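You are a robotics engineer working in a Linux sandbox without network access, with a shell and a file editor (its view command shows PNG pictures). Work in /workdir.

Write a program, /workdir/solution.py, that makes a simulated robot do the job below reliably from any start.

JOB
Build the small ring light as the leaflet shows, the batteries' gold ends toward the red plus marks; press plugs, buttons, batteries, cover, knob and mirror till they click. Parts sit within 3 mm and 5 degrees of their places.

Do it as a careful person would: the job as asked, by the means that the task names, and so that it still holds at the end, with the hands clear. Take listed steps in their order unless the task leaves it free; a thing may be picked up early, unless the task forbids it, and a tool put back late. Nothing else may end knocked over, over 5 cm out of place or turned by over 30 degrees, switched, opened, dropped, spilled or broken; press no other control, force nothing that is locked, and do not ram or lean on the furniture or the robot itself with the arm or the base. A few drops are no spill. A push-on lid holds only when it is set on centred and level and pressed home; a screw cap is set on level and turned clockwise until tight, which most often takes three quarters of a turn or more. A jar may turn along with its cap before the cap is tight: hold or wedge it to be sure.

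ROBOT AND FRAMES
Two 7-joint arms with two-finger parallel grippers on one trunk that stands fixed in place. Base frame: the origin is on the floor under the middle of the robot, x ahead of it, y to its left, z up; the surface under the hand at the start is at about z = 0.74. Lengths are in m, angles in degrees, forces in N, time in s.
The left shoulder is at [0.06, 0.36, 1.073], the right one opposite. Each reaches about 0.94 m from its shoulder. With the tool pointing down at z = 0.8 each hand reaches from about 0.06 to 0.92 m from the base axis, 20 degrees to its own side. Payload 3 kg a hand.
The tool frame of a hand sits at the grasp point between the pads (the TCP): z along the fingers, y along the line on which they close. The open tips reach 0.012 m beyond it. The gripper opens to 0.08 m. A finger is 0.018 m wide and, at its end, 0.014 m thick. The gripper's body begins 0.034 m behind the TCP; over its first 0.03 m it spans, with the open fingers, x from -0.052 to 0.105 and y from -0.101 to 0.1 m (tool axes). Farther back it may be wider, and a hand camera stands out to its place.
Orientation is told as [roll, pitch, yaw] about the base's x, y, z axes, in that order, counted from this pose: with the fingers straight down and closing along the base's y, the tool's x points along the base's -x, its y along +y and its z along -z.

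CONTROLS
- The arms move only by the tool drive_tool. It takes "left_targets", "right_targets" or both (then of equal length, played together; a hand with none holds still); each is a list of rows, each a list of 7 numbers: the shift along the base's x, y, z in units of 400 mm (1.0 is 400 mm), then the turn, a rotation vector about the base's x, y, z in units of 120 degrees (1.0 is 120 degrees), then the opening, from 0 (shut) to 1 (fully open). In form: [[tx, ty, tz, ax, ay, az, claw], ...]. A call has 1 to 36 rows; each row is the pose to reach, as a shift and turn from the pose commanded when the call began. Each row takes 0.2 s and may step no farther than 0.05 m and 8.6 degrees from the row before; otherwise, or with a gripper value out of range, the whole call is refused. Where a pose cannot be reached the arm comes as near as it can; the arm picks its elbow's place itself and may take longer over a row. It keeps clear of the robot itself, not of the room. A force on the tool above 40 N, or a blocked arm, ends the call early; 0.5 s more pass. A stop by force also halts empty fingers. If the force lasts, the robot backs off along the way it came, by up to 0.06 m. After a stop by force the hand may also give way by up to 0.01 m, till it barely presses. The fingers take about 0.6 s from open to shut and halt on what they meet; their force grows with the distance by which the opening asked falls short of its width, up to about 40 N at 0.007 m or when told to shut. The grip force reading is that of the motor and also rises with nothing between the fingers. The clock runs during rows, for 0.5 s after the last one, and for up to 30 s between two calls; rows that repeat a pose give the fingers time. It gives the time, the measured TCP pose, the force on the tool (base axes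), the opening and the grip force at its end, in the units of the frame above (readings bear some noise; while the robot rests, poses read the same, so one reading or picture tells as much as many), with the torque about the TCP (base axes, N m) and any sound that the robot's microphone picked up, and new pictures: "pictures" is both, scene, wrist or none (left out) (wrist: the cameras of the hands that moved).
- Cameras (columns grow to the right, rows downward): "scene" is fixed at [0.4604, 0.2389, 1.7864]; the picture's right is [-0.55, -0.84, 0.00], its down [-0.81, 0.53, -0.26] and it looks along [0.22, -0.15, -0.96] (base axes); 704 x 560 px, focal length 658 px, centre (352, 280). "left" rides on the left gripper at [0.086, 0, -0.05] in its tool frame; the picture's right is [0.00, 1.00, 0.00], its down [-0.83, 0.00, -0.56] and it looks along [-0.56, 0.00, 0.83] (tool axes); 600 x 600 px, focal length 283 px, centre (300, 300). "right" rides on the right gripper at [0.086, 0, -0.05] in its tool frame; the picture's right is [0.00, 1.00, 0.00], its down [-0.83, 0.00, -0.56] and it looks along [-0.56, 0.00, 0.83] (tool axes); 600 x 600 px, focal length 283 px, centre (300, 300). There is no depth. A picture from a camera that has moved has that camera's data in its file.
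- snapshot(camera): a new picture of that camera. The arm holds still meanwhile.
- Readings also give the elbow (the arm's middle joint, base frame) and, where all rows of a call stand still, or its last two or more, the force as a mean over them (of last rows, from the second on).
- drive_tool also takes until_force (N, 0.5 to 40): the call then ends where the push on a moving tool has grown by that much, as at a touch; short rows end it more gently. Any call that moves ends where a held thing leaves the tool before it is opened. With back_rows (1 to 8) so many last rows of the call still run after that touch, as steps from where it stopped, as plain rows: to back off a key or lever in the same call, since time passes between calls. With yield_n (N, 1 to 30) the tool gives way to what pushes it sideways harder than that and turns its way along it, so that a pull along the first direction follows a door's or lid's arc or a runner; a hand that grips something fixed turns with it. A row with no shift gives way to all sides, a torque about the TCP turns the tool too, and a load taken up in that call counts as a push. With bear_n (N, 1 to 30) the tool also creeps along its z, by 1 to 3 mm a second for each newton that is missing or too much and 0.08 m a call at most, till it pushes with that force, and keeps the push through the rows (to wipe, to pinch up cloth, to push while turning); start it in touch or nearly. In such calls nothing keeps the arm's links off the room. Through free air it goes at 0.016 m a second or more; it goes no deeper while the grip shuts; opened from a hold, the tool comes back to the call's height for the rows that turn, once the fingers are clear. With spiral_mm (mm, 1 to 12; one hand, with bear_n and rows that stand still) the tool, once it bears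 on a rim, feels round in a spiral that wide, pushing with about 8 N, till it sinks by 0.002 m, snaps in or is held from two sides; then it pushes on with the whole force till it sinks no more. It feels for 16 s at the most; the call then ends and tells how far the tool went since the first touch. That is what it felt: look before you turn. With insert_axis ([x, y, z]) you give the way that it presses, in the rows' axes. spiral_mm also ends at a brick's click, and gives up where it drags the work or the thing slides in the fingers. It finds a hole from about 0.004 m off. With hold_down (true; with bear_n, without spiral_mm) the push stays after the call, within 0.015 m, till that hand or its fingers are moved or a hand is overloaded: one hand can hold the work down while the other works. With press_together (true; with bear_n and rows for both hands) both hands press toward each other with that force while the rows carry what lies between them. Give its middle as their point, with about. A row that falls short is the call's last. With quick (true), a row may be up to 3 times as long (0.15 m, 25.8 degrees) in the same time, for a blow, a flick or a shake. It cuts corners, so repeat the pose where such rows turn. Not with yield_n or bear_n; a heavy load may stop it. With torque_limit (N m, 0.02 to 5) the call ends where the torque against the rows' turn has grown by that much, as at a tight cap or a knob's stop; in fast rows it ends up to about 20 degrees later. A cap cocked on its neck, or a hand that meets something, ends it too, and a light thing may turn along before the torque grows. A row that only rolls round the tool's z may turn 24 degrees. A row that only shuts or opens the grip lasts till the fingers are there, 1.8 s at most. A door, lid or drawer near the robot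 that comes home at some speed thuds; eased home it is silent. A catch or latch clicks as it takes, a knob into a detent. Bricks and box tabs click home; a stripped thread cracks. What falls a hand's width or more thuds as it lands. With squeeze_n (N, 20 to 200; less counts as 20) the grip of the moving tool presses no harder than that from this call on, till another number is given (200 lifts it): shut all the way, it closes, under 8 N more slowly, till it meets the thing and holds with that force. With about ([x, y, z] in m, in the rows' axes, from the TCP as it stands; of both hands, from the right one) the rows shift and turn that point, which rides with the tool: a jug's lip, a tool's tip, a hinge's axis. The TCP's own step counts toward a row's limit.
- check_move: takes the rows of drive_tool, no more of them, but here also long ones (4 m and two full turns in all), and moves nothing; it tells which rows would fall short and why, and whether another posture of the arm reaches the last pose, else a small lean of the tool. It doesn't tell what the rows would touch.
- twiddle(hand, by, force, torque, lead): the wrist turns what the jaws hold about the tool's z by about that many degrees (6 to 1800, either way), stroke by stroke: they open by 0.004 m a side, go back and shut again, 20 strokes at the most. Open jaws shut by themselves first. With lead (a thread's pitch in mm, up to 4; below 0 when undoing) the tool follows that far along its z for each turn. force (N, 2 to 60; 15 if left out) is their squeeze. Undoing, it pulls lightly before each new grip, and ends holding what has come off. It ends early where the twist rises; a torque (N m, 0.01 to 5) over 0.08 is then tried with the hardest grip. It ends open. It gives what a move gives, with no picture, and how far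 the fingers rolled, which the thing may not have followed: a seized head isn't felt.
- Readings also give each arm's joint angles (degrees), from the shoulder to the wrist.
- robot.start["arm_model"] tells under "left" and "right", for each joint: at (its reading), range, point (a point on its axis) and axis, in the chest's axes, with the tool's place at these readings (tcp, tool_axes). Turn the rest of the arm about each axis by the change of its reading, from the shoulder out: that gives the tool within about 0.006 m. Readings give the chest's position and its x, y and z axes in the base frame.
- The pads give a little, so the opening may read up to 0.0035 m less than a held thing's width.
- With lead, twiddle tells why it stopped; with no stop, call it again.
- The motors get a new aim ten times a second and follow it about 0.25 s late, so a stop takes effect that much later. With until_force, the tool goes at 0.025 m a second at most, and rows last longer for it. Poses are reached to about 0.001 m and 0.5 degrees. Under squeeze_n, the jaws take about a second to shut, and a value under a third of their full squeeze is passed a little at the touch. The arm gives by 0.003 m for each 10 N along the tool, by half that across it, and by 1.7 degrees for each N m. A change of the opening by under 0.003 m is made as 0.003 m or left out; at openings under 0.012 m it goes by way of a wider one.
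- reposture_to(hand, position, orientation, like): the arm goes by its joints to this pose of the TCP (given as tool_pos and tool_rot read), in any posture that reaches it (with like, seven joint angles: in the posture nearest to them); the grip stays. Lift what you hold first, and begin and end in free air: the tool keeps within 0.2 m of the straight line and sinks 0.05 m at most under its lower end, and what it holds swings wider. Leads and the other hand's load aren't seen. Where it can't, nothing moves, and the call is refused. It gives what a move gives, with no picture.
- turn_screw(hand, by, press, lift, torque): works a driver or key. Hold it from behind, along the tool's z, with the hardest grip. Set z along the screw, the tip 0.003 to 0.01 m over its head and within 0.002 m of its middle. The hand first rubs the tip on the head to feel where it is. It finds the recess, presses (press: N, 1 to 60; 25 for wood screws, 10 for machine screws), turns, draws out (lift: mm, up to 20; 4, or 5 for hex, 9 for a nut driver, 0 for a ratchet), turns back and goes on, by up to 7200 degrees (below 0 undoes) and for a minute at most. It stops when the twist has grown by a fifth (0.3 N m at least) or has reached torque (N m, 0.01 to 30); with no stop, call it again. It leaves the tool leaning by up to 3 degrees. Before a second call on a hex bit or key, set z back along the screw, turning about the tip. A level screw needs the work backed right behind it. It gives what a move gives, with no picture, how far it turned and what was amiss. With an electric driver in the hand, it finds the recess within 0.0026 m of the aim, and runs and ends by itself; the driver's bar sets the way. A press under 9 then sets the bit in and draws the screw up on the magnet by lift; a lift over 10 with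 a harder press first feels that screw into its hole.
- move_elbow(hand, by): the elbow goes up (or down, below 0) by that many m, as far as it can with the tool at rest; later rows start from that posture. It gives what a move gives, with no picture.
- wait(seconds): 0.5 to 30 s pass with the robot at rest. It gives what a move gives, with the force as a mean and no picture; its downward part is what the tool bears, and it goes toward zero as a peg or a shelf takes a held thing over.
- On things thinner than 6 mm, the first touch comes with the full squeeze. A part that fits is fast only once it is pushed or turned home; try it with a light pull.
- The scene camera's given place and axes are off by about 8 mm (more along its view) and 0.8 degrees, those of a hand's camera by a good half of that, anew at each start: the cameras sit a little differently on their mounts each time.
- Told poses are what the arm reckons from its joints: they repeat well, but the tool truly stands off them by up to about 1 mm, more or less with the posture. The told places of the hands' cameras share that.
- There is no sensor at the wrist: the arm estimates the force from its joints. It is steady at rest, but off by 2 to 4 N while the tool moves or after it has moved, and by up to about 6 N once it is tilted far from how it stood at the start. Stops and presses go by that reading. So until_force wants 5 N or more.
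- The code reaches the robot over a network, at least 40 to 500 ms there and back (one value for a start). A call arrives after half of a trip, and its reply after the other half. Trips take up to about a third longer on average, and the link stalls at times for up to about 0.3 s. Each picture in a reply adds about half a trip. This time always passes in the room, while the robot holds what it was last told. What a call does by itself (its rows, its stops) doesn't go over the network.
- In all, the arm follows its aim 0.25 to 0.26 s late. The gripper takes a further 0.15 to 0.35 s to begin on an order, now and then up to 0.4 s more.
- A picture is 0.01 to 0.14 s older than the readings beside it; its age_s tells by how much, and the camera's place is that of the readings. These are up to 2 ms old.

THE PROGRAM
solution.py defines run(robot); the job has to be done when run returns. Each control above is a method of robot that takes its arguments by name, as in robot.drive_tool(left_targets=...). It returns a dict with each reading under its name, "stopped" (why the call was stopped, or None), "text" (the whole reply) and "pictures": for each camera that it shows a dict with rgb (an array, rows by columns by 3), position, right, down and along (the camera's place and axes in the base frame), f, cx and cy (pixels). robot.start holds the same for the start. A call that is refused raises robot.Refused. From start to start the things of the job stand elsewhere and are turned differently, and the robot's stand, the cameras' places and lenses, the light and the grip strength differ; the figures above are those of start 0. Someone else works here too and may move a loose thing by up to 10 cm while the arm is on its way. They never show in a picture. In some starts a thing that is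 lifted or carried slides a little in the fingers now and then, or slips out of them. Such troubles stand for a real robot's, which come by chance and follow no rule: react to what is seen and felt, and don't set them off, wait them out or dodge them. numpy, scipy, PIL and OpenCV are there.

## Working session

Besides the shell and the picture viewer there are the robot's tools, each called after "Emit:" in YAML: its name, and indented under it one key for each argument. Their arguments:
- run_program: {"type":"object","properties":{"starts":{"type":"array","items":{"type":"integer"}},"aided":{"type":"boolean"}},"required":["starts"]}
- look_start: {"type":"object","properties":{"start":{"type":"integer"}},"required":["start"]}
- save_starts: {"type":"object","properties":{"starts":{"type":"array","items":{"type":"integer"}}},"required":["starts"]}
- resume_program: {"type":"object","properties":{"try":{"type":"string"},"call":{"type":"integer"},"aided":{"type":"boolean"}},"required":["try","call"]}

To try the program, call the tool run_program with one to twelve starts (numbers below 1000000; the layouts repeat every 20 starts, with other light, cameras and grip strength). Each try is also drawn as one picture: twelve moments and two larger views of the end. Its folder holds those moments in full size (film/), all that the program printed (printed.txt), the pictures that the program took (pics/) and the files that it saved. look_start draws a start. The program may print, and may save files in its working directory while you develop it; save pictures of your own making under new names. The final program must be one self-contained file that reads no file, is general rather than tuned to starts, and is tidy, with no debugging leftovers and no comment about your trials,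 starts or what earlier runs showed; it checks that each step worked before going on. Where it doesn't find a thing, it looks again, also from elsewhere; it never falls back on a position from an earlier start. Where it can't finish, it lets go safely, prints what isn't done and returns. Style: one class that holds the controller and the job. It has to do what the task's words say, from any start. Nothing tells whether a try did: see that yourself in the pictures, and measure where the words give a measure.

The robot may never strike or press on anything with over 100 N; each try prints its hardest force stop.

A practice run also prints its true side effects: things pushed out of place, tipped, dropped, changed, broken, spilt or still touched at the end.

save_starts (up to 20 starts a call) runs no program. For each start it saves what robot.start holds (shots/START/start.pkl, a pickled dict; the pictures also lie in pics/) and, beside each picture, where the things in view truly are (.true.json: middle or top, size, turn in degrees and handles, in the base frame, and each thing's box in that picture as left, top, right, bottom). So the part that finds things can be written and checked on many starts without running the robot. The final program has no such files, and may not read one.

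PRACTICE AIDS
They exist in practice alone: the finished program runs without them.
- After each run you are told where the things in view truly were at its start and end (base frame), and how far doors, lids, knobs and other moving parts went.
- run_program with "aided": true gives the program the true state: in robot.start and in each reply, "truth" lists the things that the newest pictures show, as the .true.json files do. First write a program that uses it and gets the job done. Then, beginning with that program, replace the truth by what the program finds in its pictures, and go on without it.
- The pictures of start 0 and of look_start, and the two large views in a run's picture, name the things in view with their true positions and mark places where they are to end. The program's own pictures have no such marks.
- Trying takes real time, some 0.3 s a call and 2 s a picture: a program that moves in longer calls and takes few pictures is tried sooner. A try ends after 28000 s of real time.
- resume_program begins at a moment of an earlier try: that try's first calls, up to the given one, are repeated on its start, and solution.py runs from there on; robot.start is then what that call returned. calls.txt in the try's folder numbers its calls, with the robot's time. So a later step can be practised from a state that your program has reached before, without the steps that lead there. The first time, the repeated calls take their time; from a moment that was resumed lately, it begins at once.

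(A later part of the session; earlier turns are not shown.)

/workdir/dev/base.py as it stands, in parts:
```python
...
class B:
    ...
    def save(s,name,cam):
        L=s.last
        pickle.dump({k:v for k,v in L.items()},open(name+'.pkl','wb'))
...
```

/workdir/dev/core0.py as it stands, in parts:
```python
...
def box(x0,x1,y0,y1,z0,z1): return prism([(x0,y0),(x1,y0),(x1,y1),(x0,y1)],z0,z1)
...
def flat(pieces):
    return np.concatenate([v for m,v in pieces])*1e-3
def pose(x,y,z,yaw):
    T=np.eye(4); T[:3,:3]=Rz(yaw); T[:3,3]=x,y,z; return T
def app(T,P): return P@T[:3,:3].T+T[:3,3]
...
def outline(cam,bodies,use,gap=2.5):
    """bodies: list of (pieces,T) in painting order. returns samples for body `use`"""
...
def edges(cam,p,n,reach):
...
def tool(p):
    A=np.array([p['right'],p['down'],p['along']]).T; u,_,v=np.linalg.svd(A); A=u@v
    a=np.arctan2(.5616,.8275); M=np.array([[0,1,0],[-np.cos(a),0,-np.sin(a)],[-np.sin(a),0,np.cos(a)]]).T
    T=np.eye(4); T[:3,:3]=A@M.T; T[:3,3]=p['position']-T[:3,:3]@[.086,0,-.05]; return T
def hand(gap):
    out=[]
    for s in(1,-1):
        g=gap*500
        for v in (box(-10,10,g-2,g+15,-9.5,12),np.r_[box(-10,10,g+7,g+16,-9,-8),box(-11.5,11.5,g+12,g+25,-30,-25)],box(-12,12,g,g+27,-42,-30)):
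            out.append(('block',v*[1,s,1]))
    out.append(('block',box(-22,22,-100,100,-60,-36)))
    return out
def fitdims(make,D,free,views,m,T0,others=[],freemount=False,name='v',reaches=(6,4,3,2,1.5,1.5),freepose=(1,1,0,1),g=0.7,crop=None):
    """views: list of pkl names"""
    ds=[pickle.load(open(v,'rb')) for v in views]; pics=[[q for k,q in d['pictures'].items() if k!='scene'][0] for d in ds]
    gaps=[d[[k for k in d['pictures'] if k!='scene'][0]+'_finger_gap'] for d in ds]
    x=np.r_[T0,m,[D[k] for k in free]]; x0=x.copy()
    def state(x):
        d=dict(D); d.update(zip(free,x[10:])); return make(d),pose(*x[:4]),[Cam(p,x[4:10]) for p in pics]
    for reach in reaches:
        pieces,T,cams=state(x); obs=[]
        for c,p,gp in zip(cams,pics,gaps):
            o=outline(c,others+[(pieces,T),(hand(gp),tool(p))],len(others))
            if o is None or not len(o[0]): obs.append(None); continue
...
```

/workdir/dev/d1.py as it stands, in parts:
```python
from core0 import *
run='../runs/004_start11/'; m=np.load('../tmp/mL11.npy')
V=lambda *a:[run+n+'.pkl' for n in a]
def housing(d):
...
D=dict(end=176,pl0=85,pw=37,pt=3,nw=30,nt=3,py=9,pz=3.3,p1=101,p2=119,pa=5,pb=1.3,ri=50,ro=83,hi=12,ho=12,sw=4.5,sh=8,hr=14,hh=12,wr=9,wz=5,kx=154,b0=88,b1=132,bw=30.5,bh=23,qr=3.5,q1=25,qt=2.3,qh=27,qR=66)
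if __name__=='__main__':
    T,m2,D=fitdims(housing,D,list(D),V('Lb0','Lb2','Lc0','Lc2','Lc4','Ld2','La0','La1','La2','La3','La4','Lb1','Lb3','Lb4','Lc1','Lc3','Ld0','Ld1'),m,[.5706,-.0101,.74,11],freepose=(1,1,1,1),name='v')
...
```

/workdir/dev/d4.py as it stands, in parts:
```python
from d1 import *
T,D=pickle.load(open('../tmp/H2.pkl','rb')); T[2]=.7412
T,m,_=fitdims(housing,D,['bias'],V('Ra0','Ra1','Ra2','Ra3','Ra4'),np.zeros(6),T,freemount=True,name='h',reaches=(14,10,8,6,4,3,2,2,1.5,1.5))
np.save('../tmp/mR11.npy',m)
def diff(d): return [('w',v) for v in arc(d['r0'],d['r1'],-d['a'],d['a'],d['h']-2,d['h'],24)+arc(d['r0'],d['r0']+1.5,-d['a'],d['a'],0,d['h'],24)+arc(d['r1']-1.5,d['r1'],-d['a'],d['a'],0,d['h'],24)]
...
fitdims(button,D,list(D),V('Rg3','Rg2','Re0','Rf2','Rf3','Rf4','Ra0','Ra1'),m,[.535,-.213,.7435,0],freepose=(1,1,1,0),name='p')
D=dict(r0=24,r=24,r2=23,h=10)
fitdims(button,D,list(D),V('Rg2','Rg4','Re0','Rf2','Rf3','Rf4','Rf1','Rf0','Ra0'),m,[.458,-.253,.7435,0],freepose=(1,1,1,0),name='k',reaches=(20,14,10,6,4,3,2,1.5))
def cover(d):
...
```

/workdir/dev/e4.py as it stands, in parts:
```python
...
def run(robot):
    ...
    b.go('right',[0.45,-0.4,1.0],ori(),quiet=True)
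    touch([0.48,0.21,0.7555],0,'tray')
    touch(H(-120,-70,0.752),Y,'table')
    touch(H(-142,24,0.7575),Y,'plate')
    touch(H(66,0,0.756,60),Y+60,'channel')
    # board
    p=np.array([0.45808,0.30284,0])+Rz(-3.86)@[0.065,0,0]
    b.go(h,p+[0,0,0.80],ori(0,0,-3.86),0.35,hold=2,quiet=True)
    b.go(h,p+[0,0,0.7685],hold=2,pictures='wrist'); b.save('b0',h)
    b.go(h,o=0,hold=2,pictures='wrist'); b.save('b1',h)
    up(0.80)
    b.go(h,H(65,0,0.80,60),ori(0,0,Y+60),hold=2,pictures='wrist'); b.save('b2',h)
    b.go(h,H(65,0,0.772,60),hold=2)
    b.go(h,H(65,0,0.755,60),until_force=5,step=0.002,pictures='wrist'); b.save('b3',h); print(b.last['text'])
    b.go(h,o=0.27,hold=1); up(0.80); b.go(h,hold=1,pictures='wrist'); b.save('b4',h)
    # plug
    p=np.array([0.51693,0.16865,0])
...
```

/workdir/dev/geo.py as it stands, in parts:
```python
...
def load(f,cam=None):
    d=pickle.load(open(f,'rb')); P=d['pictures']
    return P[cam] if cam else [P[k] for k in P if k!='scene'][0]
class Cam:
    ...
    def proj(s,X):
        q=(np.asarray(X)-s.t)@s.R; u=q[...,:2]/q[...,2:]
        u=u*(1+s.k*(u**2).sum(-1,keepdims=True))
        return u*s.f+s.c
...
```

View /workdir/tmp/v.png

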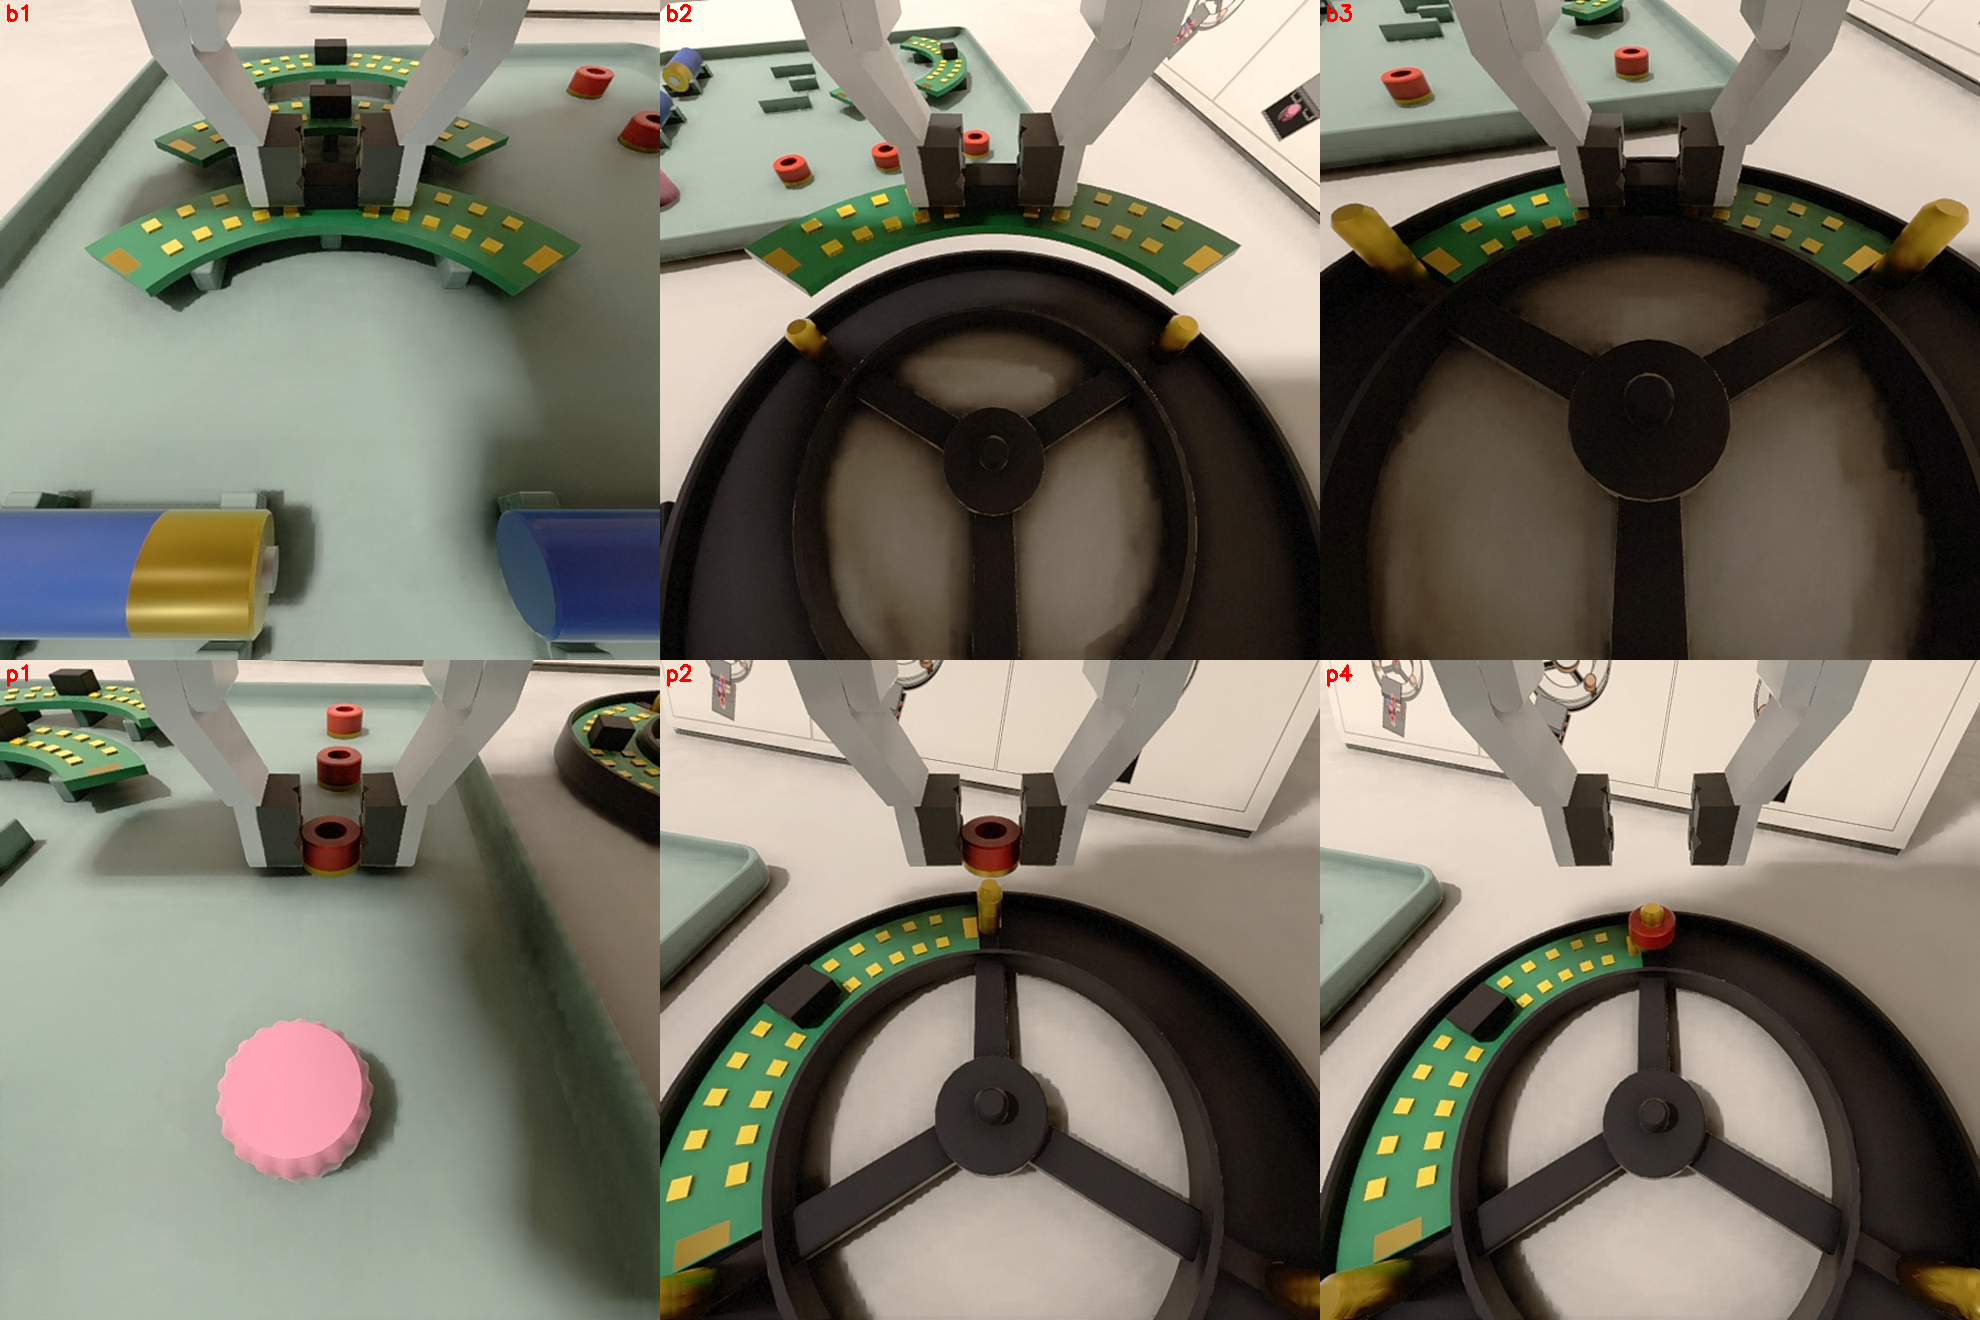

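```bash
cd /workdir/dev; cat > d5.py <<'E'
from d1 import *
def pads(d,gap):
    out=[]; g=gap*500
    for s in(1,-1):
        out.append(('k',np.r_[box(-d['xt'],d['xt'],g,g+d['y1'],11.99,12),box(-d['a'],d['a'],g,g+d['y1'],d['zc'],d['zc']+.01),box(-d['a'],d['a'],g,g+d['y0'],d['z0'],d['z0']+.01)]*[1,s,1]))
        out.append(('block',box(-9,9,g-2.5,g+.5,-6,10)*[1,s,1]))
    return out
PAD=dict(a=8.75,y1=8.8,y0=8.8,xt=5,zc=8.5,z0=-5.3)
def joint(h,names,pnames,m,T,D,P,freepad,reaches,zfix):
    ds=[pickle.load(open(run+n+'.pkl','rb')) for n in names+pnames]; K=list(P)
    x=np.r_[T,m,[P[k] for k in K]]; x0=x.copy(); H=housing(D); HV=flat(H)
    for reach in reaches:
        obs=[]
        for i,d in enumerate(ds):
            p=d['pictures'][h]; g=d[h+'_finger_gap']; c=Cam(p,x[4:10])
            for kind in(0,1):
                if kind==0 and i>=len(names): continue
                a,b,t,q,n=outline(c,[(pads(dict(zip(K,x[10:])),g),tool(p))],0) if kind else outline(c,[(H,pose(*x[:4])),(hand(g),tool(p))],0)
                s,ok,st=edges(c,q,n,reach); obs.append((p,kind,g,tool(p),a[ok],b[ok],t[ok,None],(q+n*s[:,None])[ok],n[ok]))
        def res(x):
            r=[]
            for p,kind,g,T,a,b,t,q,n in obs:
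                W=app(T,flat(pads(dict(zip(K,x[10:])),g))) if kind else app(pose(*x[:4]),HV)
                r.append(((Cam(p,x[4:10]).proj(W[a]*(1-t)+W[b]*t)-q)*n).sum(1)-.3)
            return np.concatenate(r+[(x-x0)[10:]*(.5 if freepad else 1e4),[(x[2]-x0[2])*(1e7 if zfix else 0)]])
        N=sum(len(o[4]) for o in obs)
        x,r=gn(res,x,[1e-6]*3+[1e-4]+[1e-6]*6+[1e-3]*len(K),iters=3,c=reach/4,nrob=N)
    k=0; rp=[]
    for o in obs:
        if o[1]: rp.append(r[k:k+len(o[4])])
        k+=len(o[4])
    print(h,x[:4].round(5),(x[4:7]*1e3).round(2),np.degrees(x[7:10]).round(3),dict(zip(K,x[10:].round(2).tolist())),np.median(abs(r)).round(3),np.median(abs(np.concatenate(rp))).round(3))
    return x[:4],x[4:10],dict(zip(K,x[10:]))
if __name__=='__main__':
    T,D=pickle.load(open('../tmp/H2.pkl','rb'))
    m=np.load('../tmp/mL11.npy')
    LN=['La0','La2','La4','Lb0','Lb2','Lb4','Lc0','Lc2','Lc4','Ld2']
    T,m,P=joint('left',LN,['Lo0','Lo1','Lo2','Lg4','Le0','Lf1'],m,T,D,PAD,1,(4,3,2,1.5,1.5),1)
    pickle.dump(P,open('../tmp/P.pkl','wb'))
    joint('left',['La1','La2','La3'],[],m,T,D,P,0,(3,2,1.5,1.5),0)
    joint('left',['Lb0','Lb2','Lb4'],[],m,T,D,P,0,(3,2,1.5,1.5),0)
    joint('left',['La2','Lc2'],[],m,T,D,P,0,(3,2,1.5,1.5),0)
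    T,m,P=joint('right',['Ra0','Ra1','Ra2','Ra3','Ra4','Re0'],[],np.array([0,0,0,0,0,0.]),T,D,P,0,(25,20,14,10,6,4,3,2,1.5,1.5),0)
    np.save('../tmp/mR11.npy',m)
E
export OMP_NUM_THREADS=1; time python3 d5.py
```

```text
left [ 5.713500e-01 -9.920000e-03  7.419100e-01  1.116165e+01] [ 0.52 -3.28  9.14] [0.159 0.103 0.397] {'a': 9.56, 'y1': 8.96, 'y0': 8.98, 'xt': 6.54, 'zc': 9.69, 'z0': -4.67} 0.277 0.203
left [ 5.712500e-01 -9.960000e-03  7.418000e-01  1.133531e+01] [ 0.09 -3.37  9.17] [0.106 0.242 0.218] {'a': 9.56, 'y1': 8.96, 'y0': 8.98, 'xt': 6.54, 'zc': 9.69, 'z0': -4.67} 0.22 0.166
left [ 5.713900e-01 -9.820000e-03  7.420300e-01  1.150851e+01] [-0.23 -3.35  9.15] [0.122 0.395 0.122] {'a': 9.56, 'y1': 8.96, 'y0': 8.98, 'xt': 6.54, 'zc': 9.69, 'z0': -4.67} 0.231 0.17
left [ 5.713600e-01 -9.980000e-03  7.420400e-01  1.105205e+01] [ 0.49 -3.49  9.23] [0.024 0.104 0.381] {'a': 9.56, 'y1': 8.96, 'y0': 8.98, 'xt': 6.54, 'zc': 9.69, 'z0': -4.67} 0.267 0.162
right [ 5.716000e-01 -9.700000e-03  7.419900e-01  1.121279e+01] [-1.22  1.28  1.79] [-0.217 -0.469  0.194] {'a': 9.56, 'y1': 8.96, 'y0': 8.98, 'xt': 6.54, 'zc': 9.69, 'z0': -4.67} 0.293 0.18
real	0m13.526s
user	0m12.682s
sys	0m0.850s
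```

```bash
cd /workdir/dev; sed -i '2,4d' d4.py; sed -i "1a m=np.load('../tmp/mR11.npy')" d4.py; sed -i "s/\[.458,-.253,.7435,0\]/[.459,-.262,.7445,0]/; s/r0=24,r=24,r2=23,h=10/r0=23,r=23,r2=22,h=10/" d4.py; export OMP_NUM_THREADS=1; python3 d4.py
```

```text
b N 3459 med 0.366 pose [ 0.52535 -0.34216  0.74441 -2.71973] mount [-1.22  1.28  1.79] [-0.217 -0.469  0.194]
    {'r0': 53.6, 'r1': 78.82, 'a': 55.26, 'h': 12.18}
p N 425 med 0.328 pose [ 0.53609 -0.21234  0.74432 -0.     ] mount [-1.22  1.28  1.79] [-0.217 -0.469  0.194]
    {'r0': 11.02, 'r': 10.88, 'r2': 9.98, 'h': 9.58}
k N 1116 med 0.495 pose [ 0.46063 -0.25779  0.73671 -0.     ] mount [-1.22  1.28  1.79] [-0.217 -0.469  0.194]
    {'r0': 21.29, 'r': 24.1, 'r2': 22.0, 'h': 17.58}
t N 1474 med 0.233 pose [ 0.45321 -0.37157  0.74313 -2.82991] mount [-1.22  1.28  1.79] [-0.217 -0.469  0.194]
    {'a': 23.66, 'b': 32.09, 'r': 2.83, 't': 8.67, 'c': 0.55}
```

View /workdir/tmp/v.png

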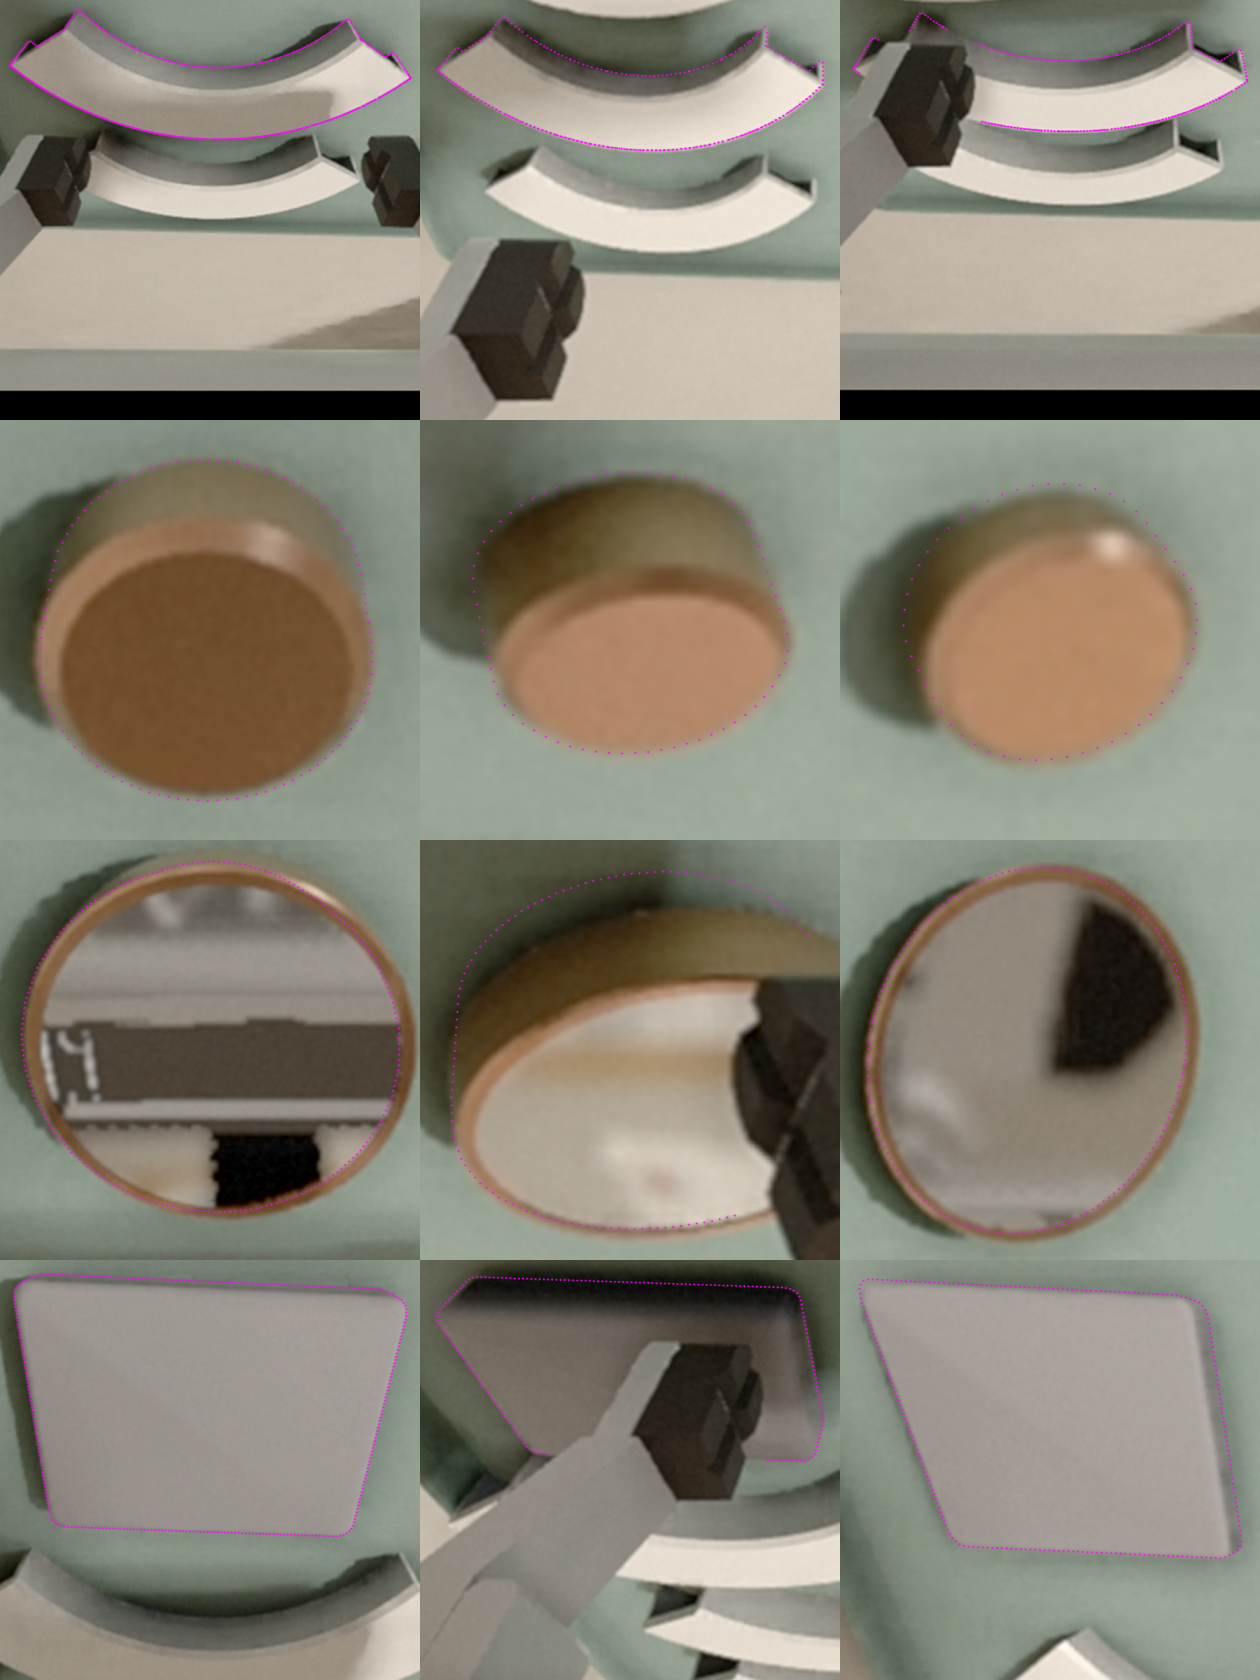

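```bash
cd /workdir; ls -la . dev tmp runs; cat dev/base.py; cat dev/e4.py
```

```text
.:
total 40
drwxr-xr-x  8 agent agent 4096 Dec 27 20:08 .
drwxr-xr-x 22 root  root  4096 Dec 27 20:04 ..
drwxr-xr-x  2 agent agent 4096 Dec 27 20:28 dev
drwxr-xr-x  2 agent agent 4096 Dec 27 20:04 pics
drwxr-xr-x  7 agent agent 4096 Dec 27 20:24 runs
drwxr-xr-x 22 agent agent 4096 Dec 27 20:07 shots
-rw-r--r--  1 agent agent 4182 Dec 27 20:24 solution.py
drwxr-xr-x  3 agent agent 4096 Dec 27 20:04 start0
drwxr-xr-x  2 agent agent 4096 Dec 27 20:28 tmp

dev:
total 84
drwxr-xr-x 2 agent agent 4096 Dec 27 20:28 .
drwxr-xr-x 8 agent agent 4096 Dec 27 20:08 ..
-rw-r--r-- 1 agent agent 2786 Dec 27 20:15 ba.py
-rw-r--r-- 1 agent agent 2323 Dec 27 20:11 base.py
-rw-r--r-- 1 agent agent 6587 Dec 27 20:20 core0.py
-rw-r--r-- 1 agent agent 1665 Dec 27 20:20 d1.py
-rw-r--r-- 1 agent agent  344 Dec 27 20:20 d2.py
-rw-r--r-- 1 agent agent 1610 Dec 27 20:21 d3.py
-rw-r--r-- 1 agent agent 1582 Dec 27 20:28 d4.py
-rw-r--r-- 1 agent agent 2601 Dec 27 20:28 d5.py
-rw-r--r-- 1 agent agent  848 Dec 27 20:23 d6.py
-rw-r--r-- 1 agent agent  442 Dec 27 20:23 d7.py
-rw-r--r-- 1 agent agent 1174 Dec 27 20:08 e1.py
-rw-r--r-- 1 agent agent 1634 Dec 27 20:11 e2.py
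-rw-r--r-- 1 agent agent  619 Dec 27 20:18 e3.py
-rw-r--r-- 1 agent agent 1859 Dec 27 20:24 e4.py
-rw-r--r-- 1 agent agent 1750 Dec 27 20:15 geo.py
-rw-r--r-- 1 agent agent  868 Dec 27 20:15 o1.py
-rw-r--r-- 1 agent agent  431 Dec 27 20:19 o2.py
-rw-r--r-- 1 agent agent  744 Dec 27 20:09 show.py

runs:
total 28
drwxr-xr-x 7 agent agent 4096 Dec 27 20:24 .
drwxr-xr-x 8 agent agent 4096 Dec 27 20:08 ..
drwxr-xr-x 3 agent agent 4096 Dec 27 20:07 002_start1
drwxr-xr-x 4 agent agent 4096 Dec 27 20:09 003_start0
drwxr-xr-x 4 agent agent 4096 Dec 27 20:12 004_start11
drwxr-xr-x 4 agent agent 4096 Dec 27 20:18 005_start11
drwxr-xr-x 4 agent agent 4096 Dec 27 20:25 006_start11

tmp:
total 24444
drwxr-xr-x 2 agent agent    4096 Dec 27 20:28 .
drwxr-xr-x 8 agent agent    4096 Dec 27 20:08 ..
-rw-r--r-- 1 agent agent     967 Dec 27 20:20 H.pkl
-rw-r--r-- 1 agent agent     993 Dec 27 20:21 H2.pkl
-rw-r--r-- 1 agent agent     245 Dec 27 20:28 P.pkl
-rw-r--r-- 1 agent agent 1933592 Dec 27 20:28 b.png
-rw-r--r-- 1 agent agent     359 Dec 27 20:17 c.py
-rw-r--r-- 1 agent agent 2387133 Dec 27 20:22 h.png
-rw-r--r-- 1 agent agent 1733071 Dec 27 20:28 k.png
-rw-r--r-- 1 agent agent 3782136 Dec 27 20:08 m0.png
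-rw-r--r-- 1 agent agent 3590672 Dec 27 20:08 m1.png
-rw-r--r-- 1 agent agent 3581435 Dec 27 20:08 m2.png
-rw-r--r-- 1 agent agent 1183904 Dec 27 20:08 m3.png
-rw-r--r-- 1 agent agent     176 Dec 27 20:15 mL11.npy
-rw-r--r-- 1 agent agent     176 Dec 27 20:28 mR11.npy
-rw-r--r-- 1 agent agent    1249 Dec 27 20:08 mont.py
-rw-r--r-- 1 agent agent 1129986 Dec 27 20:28 p.png
-rw-r--r-- 1 agent agent 2008383 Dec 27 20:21 r.png
-rw-r--r-- 1 agent agent 1763209 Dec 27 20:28 t.png
-rw-r--r-- 1 agent agent 1874489 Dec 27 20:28 v.png
import numpy as np, pickle, json
from scipy.spatial.transform import Rotation as Rot
R0=np.diag([-1.,1,-1])
def ori(r=0,p=0,y=0): return Rot.from_euler('xyz',[r,p,y],degrees=True).as_matrix()@R0
class B:
    def __init__(s,robot):
        s.r=robot; s.last=robot.start; s.cmd={}; s.op={}; s.n=0
        for h in('left','right'):
            s.sync(h); s.op[h]=min(1,s.last[h+'_finger_gap']/0.08)
    def pose(s,h):
        return np.array(s.last[h+'_tool_pos']),ori(*s.last[h+'_tool_rot'])
    def sync(s,h): s.cmd[h]=s.pose(h)
    def rows(s,h,way,step=0.045,astep=8):
        p0,Ra=s.cmd[h]; p,R=p0,Ra; o=s.op[h]; rows=[]
        for q,Q,w in way:
            q=p if q is None else np.array(q,float); Q=R if Q is None else Q; w=o if w is None else w
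            rv=Rot.from_matrix(Q@R.T).as_rotvec()
            n=max(1,int(np.ceil(max(np.linalg.norm(q-p)/step,np.degrees(np.linalg.norm(rv))/astep))))
            for i in range(1,n+1):
                t=i/n; Ri=Rot.from_rotvec(rv*t).as_matrix()@R
                rows.append([*((p+(q-p)*t-p0)/0.4),*(np.degrees(Rot.from_matrix(Ri@Ra.T).as_rotvec())/120),w])
            p,R,o=q,Q,w
        return [[float(x) for x in r] for r in rows],(p,R),o
    def go(s,h,p=None,R=None,o=None,way=None,step=0.045,quiet=False,hold=0,**k):
        rows,end,o=s.rows(h,(way or [(p,R,o)])+[(None,None,None)]*hold,step)
        s.last=s.r.drive_tool(**{h+'_targets':rows},**k)
        s.cmd[h]=end; s.op[h]=o
        if s.last['stopped'] or k.get('bear_n') or 'out of reach' in s.last['text']: s.sync(h)
        if not quiet: s.show(h)
        return s.last
    def show(s,h):
        L=s.last
        print(L['time_s'],h,L[h+'_tool_pos'],L[h+'_tool_rot'],'F',L[h+'_ft_force'],'T',L[h+'_wrist_torque'],'gap',L[h+'_finger_gap'],L[h+'_finger_force'],'stop',L['stopped'],{k:v for k,v in L.items() if not k.startswith(('left_','right_','chest')) and 'joints allow' not in k and k not in('pictures','text','stopped','time_s','truth')})
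    def save(s,name,cam):
        L=s.last
        pickle.dump({k:v for k,v in L.items()},open(name+'.pkl','wb'))
    def camat(s,h,c,R,name,o=None):
        p=np.array(c)-R@np.array([0.086,0,-0.05])
        s.go(h,p,R,o,pictures='wrist',hold=3); s.save(name,h)
    def at(s,h,p,R,name,o=None):
        s.go(h,p,R,o,pictures='wrist',hold=3); s.save(name,h)
def Rz(a): return Rot.from_euler('z',a,degrees=True).as_matrix()
def run(robot):
    b=B(robot); h='left'
    C=np.array([0.57116,-0.00995,0]); Y=11.17
    def H(x,y,z,a=0): return C+Rz(Y+a)@[x/1e3,y/1e3,0]+[0,0,z]
    def up(z): b.go(h,[*b.cmd[h][0][:2],z],quiet=True)
    def touch(p,yaw,name):
        b.go(h,[p[0],p[1],0.81],ori(0,0,yaw),0.02,quiet=True)
        b.go(h,[p[0],p[1],p[2]+0.004],hold=2,quiet=True)
        print(name,end=' '); b.go(h,[p[0],p[1],p[2]-0.006],until_force=5,step=0.001); up(0.81)
    b.go('right',[0.45,-0.4,1.0],ori(),quiet=True)
    touch([0.48,0.21,0.7555],0,'tray')
    touch(H(-120,-70,0.752),Y,'table')
    touch(H(-142,24,0.7575),Y,'plate')
    touch(H(66,0,0.756,60),Y+60,'channel')
    # board
    p=np.array([0.45808,0.30284,0])+Rz(-3.86)@[0.065,0,0]
    b.go(h,p+[0,0,0.80],ori(0,0,-3.86),0.35,hold=2,quiet=True)
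    b.go(h,p+[0,0,0.7685],hold=2,pictures='wrist'); b.save('b0',h)
    b.go(h,o=0,hold=2,pictures='wrist'); b.save('b1',h)
    up(0.80)
    b.go(h,H(65,0,0.80,60),ori(0,0,Y+60),hold=2,pictures='wrist'); b.save('b2',h)
    b.go(h,H(65,0,0.772,60),hold=2)
    b.go(h,H(65,0,0.755,60),until_force=5,step=0.002,pictures='wrist'); b.save('b3',h); print(b.last['text'])
    b.go(h,o=0.27,hold=1); up(0.80); b.go(h,hold=1,pictures='wrist'); b.save('b4',h)
    # plug
    p=np.array([0.51693,0.16865,0])
    b.go(h,p+[0,0,0.80],ori(),0.35,hold=2,quiet=True)
    b.go(h,p+[0,0,0.758],hold=2,quiet=True)
    b.go(h,o=0,hold=2,pictures='wrist'); b.save('p1',h)
    up(0.80)
    b.go(h,H(66,0,0.79),ori(0,0,Y),hold=2,pictures='wrist'); b.save('p2',h)
    b.go(h,H(66,0,0.755),until_force=6,step=0.002,pictures='wrist'); b.save('p3',h)
    for i in range(6):
        b.go(h,b.cmd[h][0]-[0,0,0.001],hold=2)
    print(b.last['text'])
    b.go(h,o=0.28,hold=1); up(0.80); b.go(h,hold=1,pictures='wrist'); b.save('p4',h)
```

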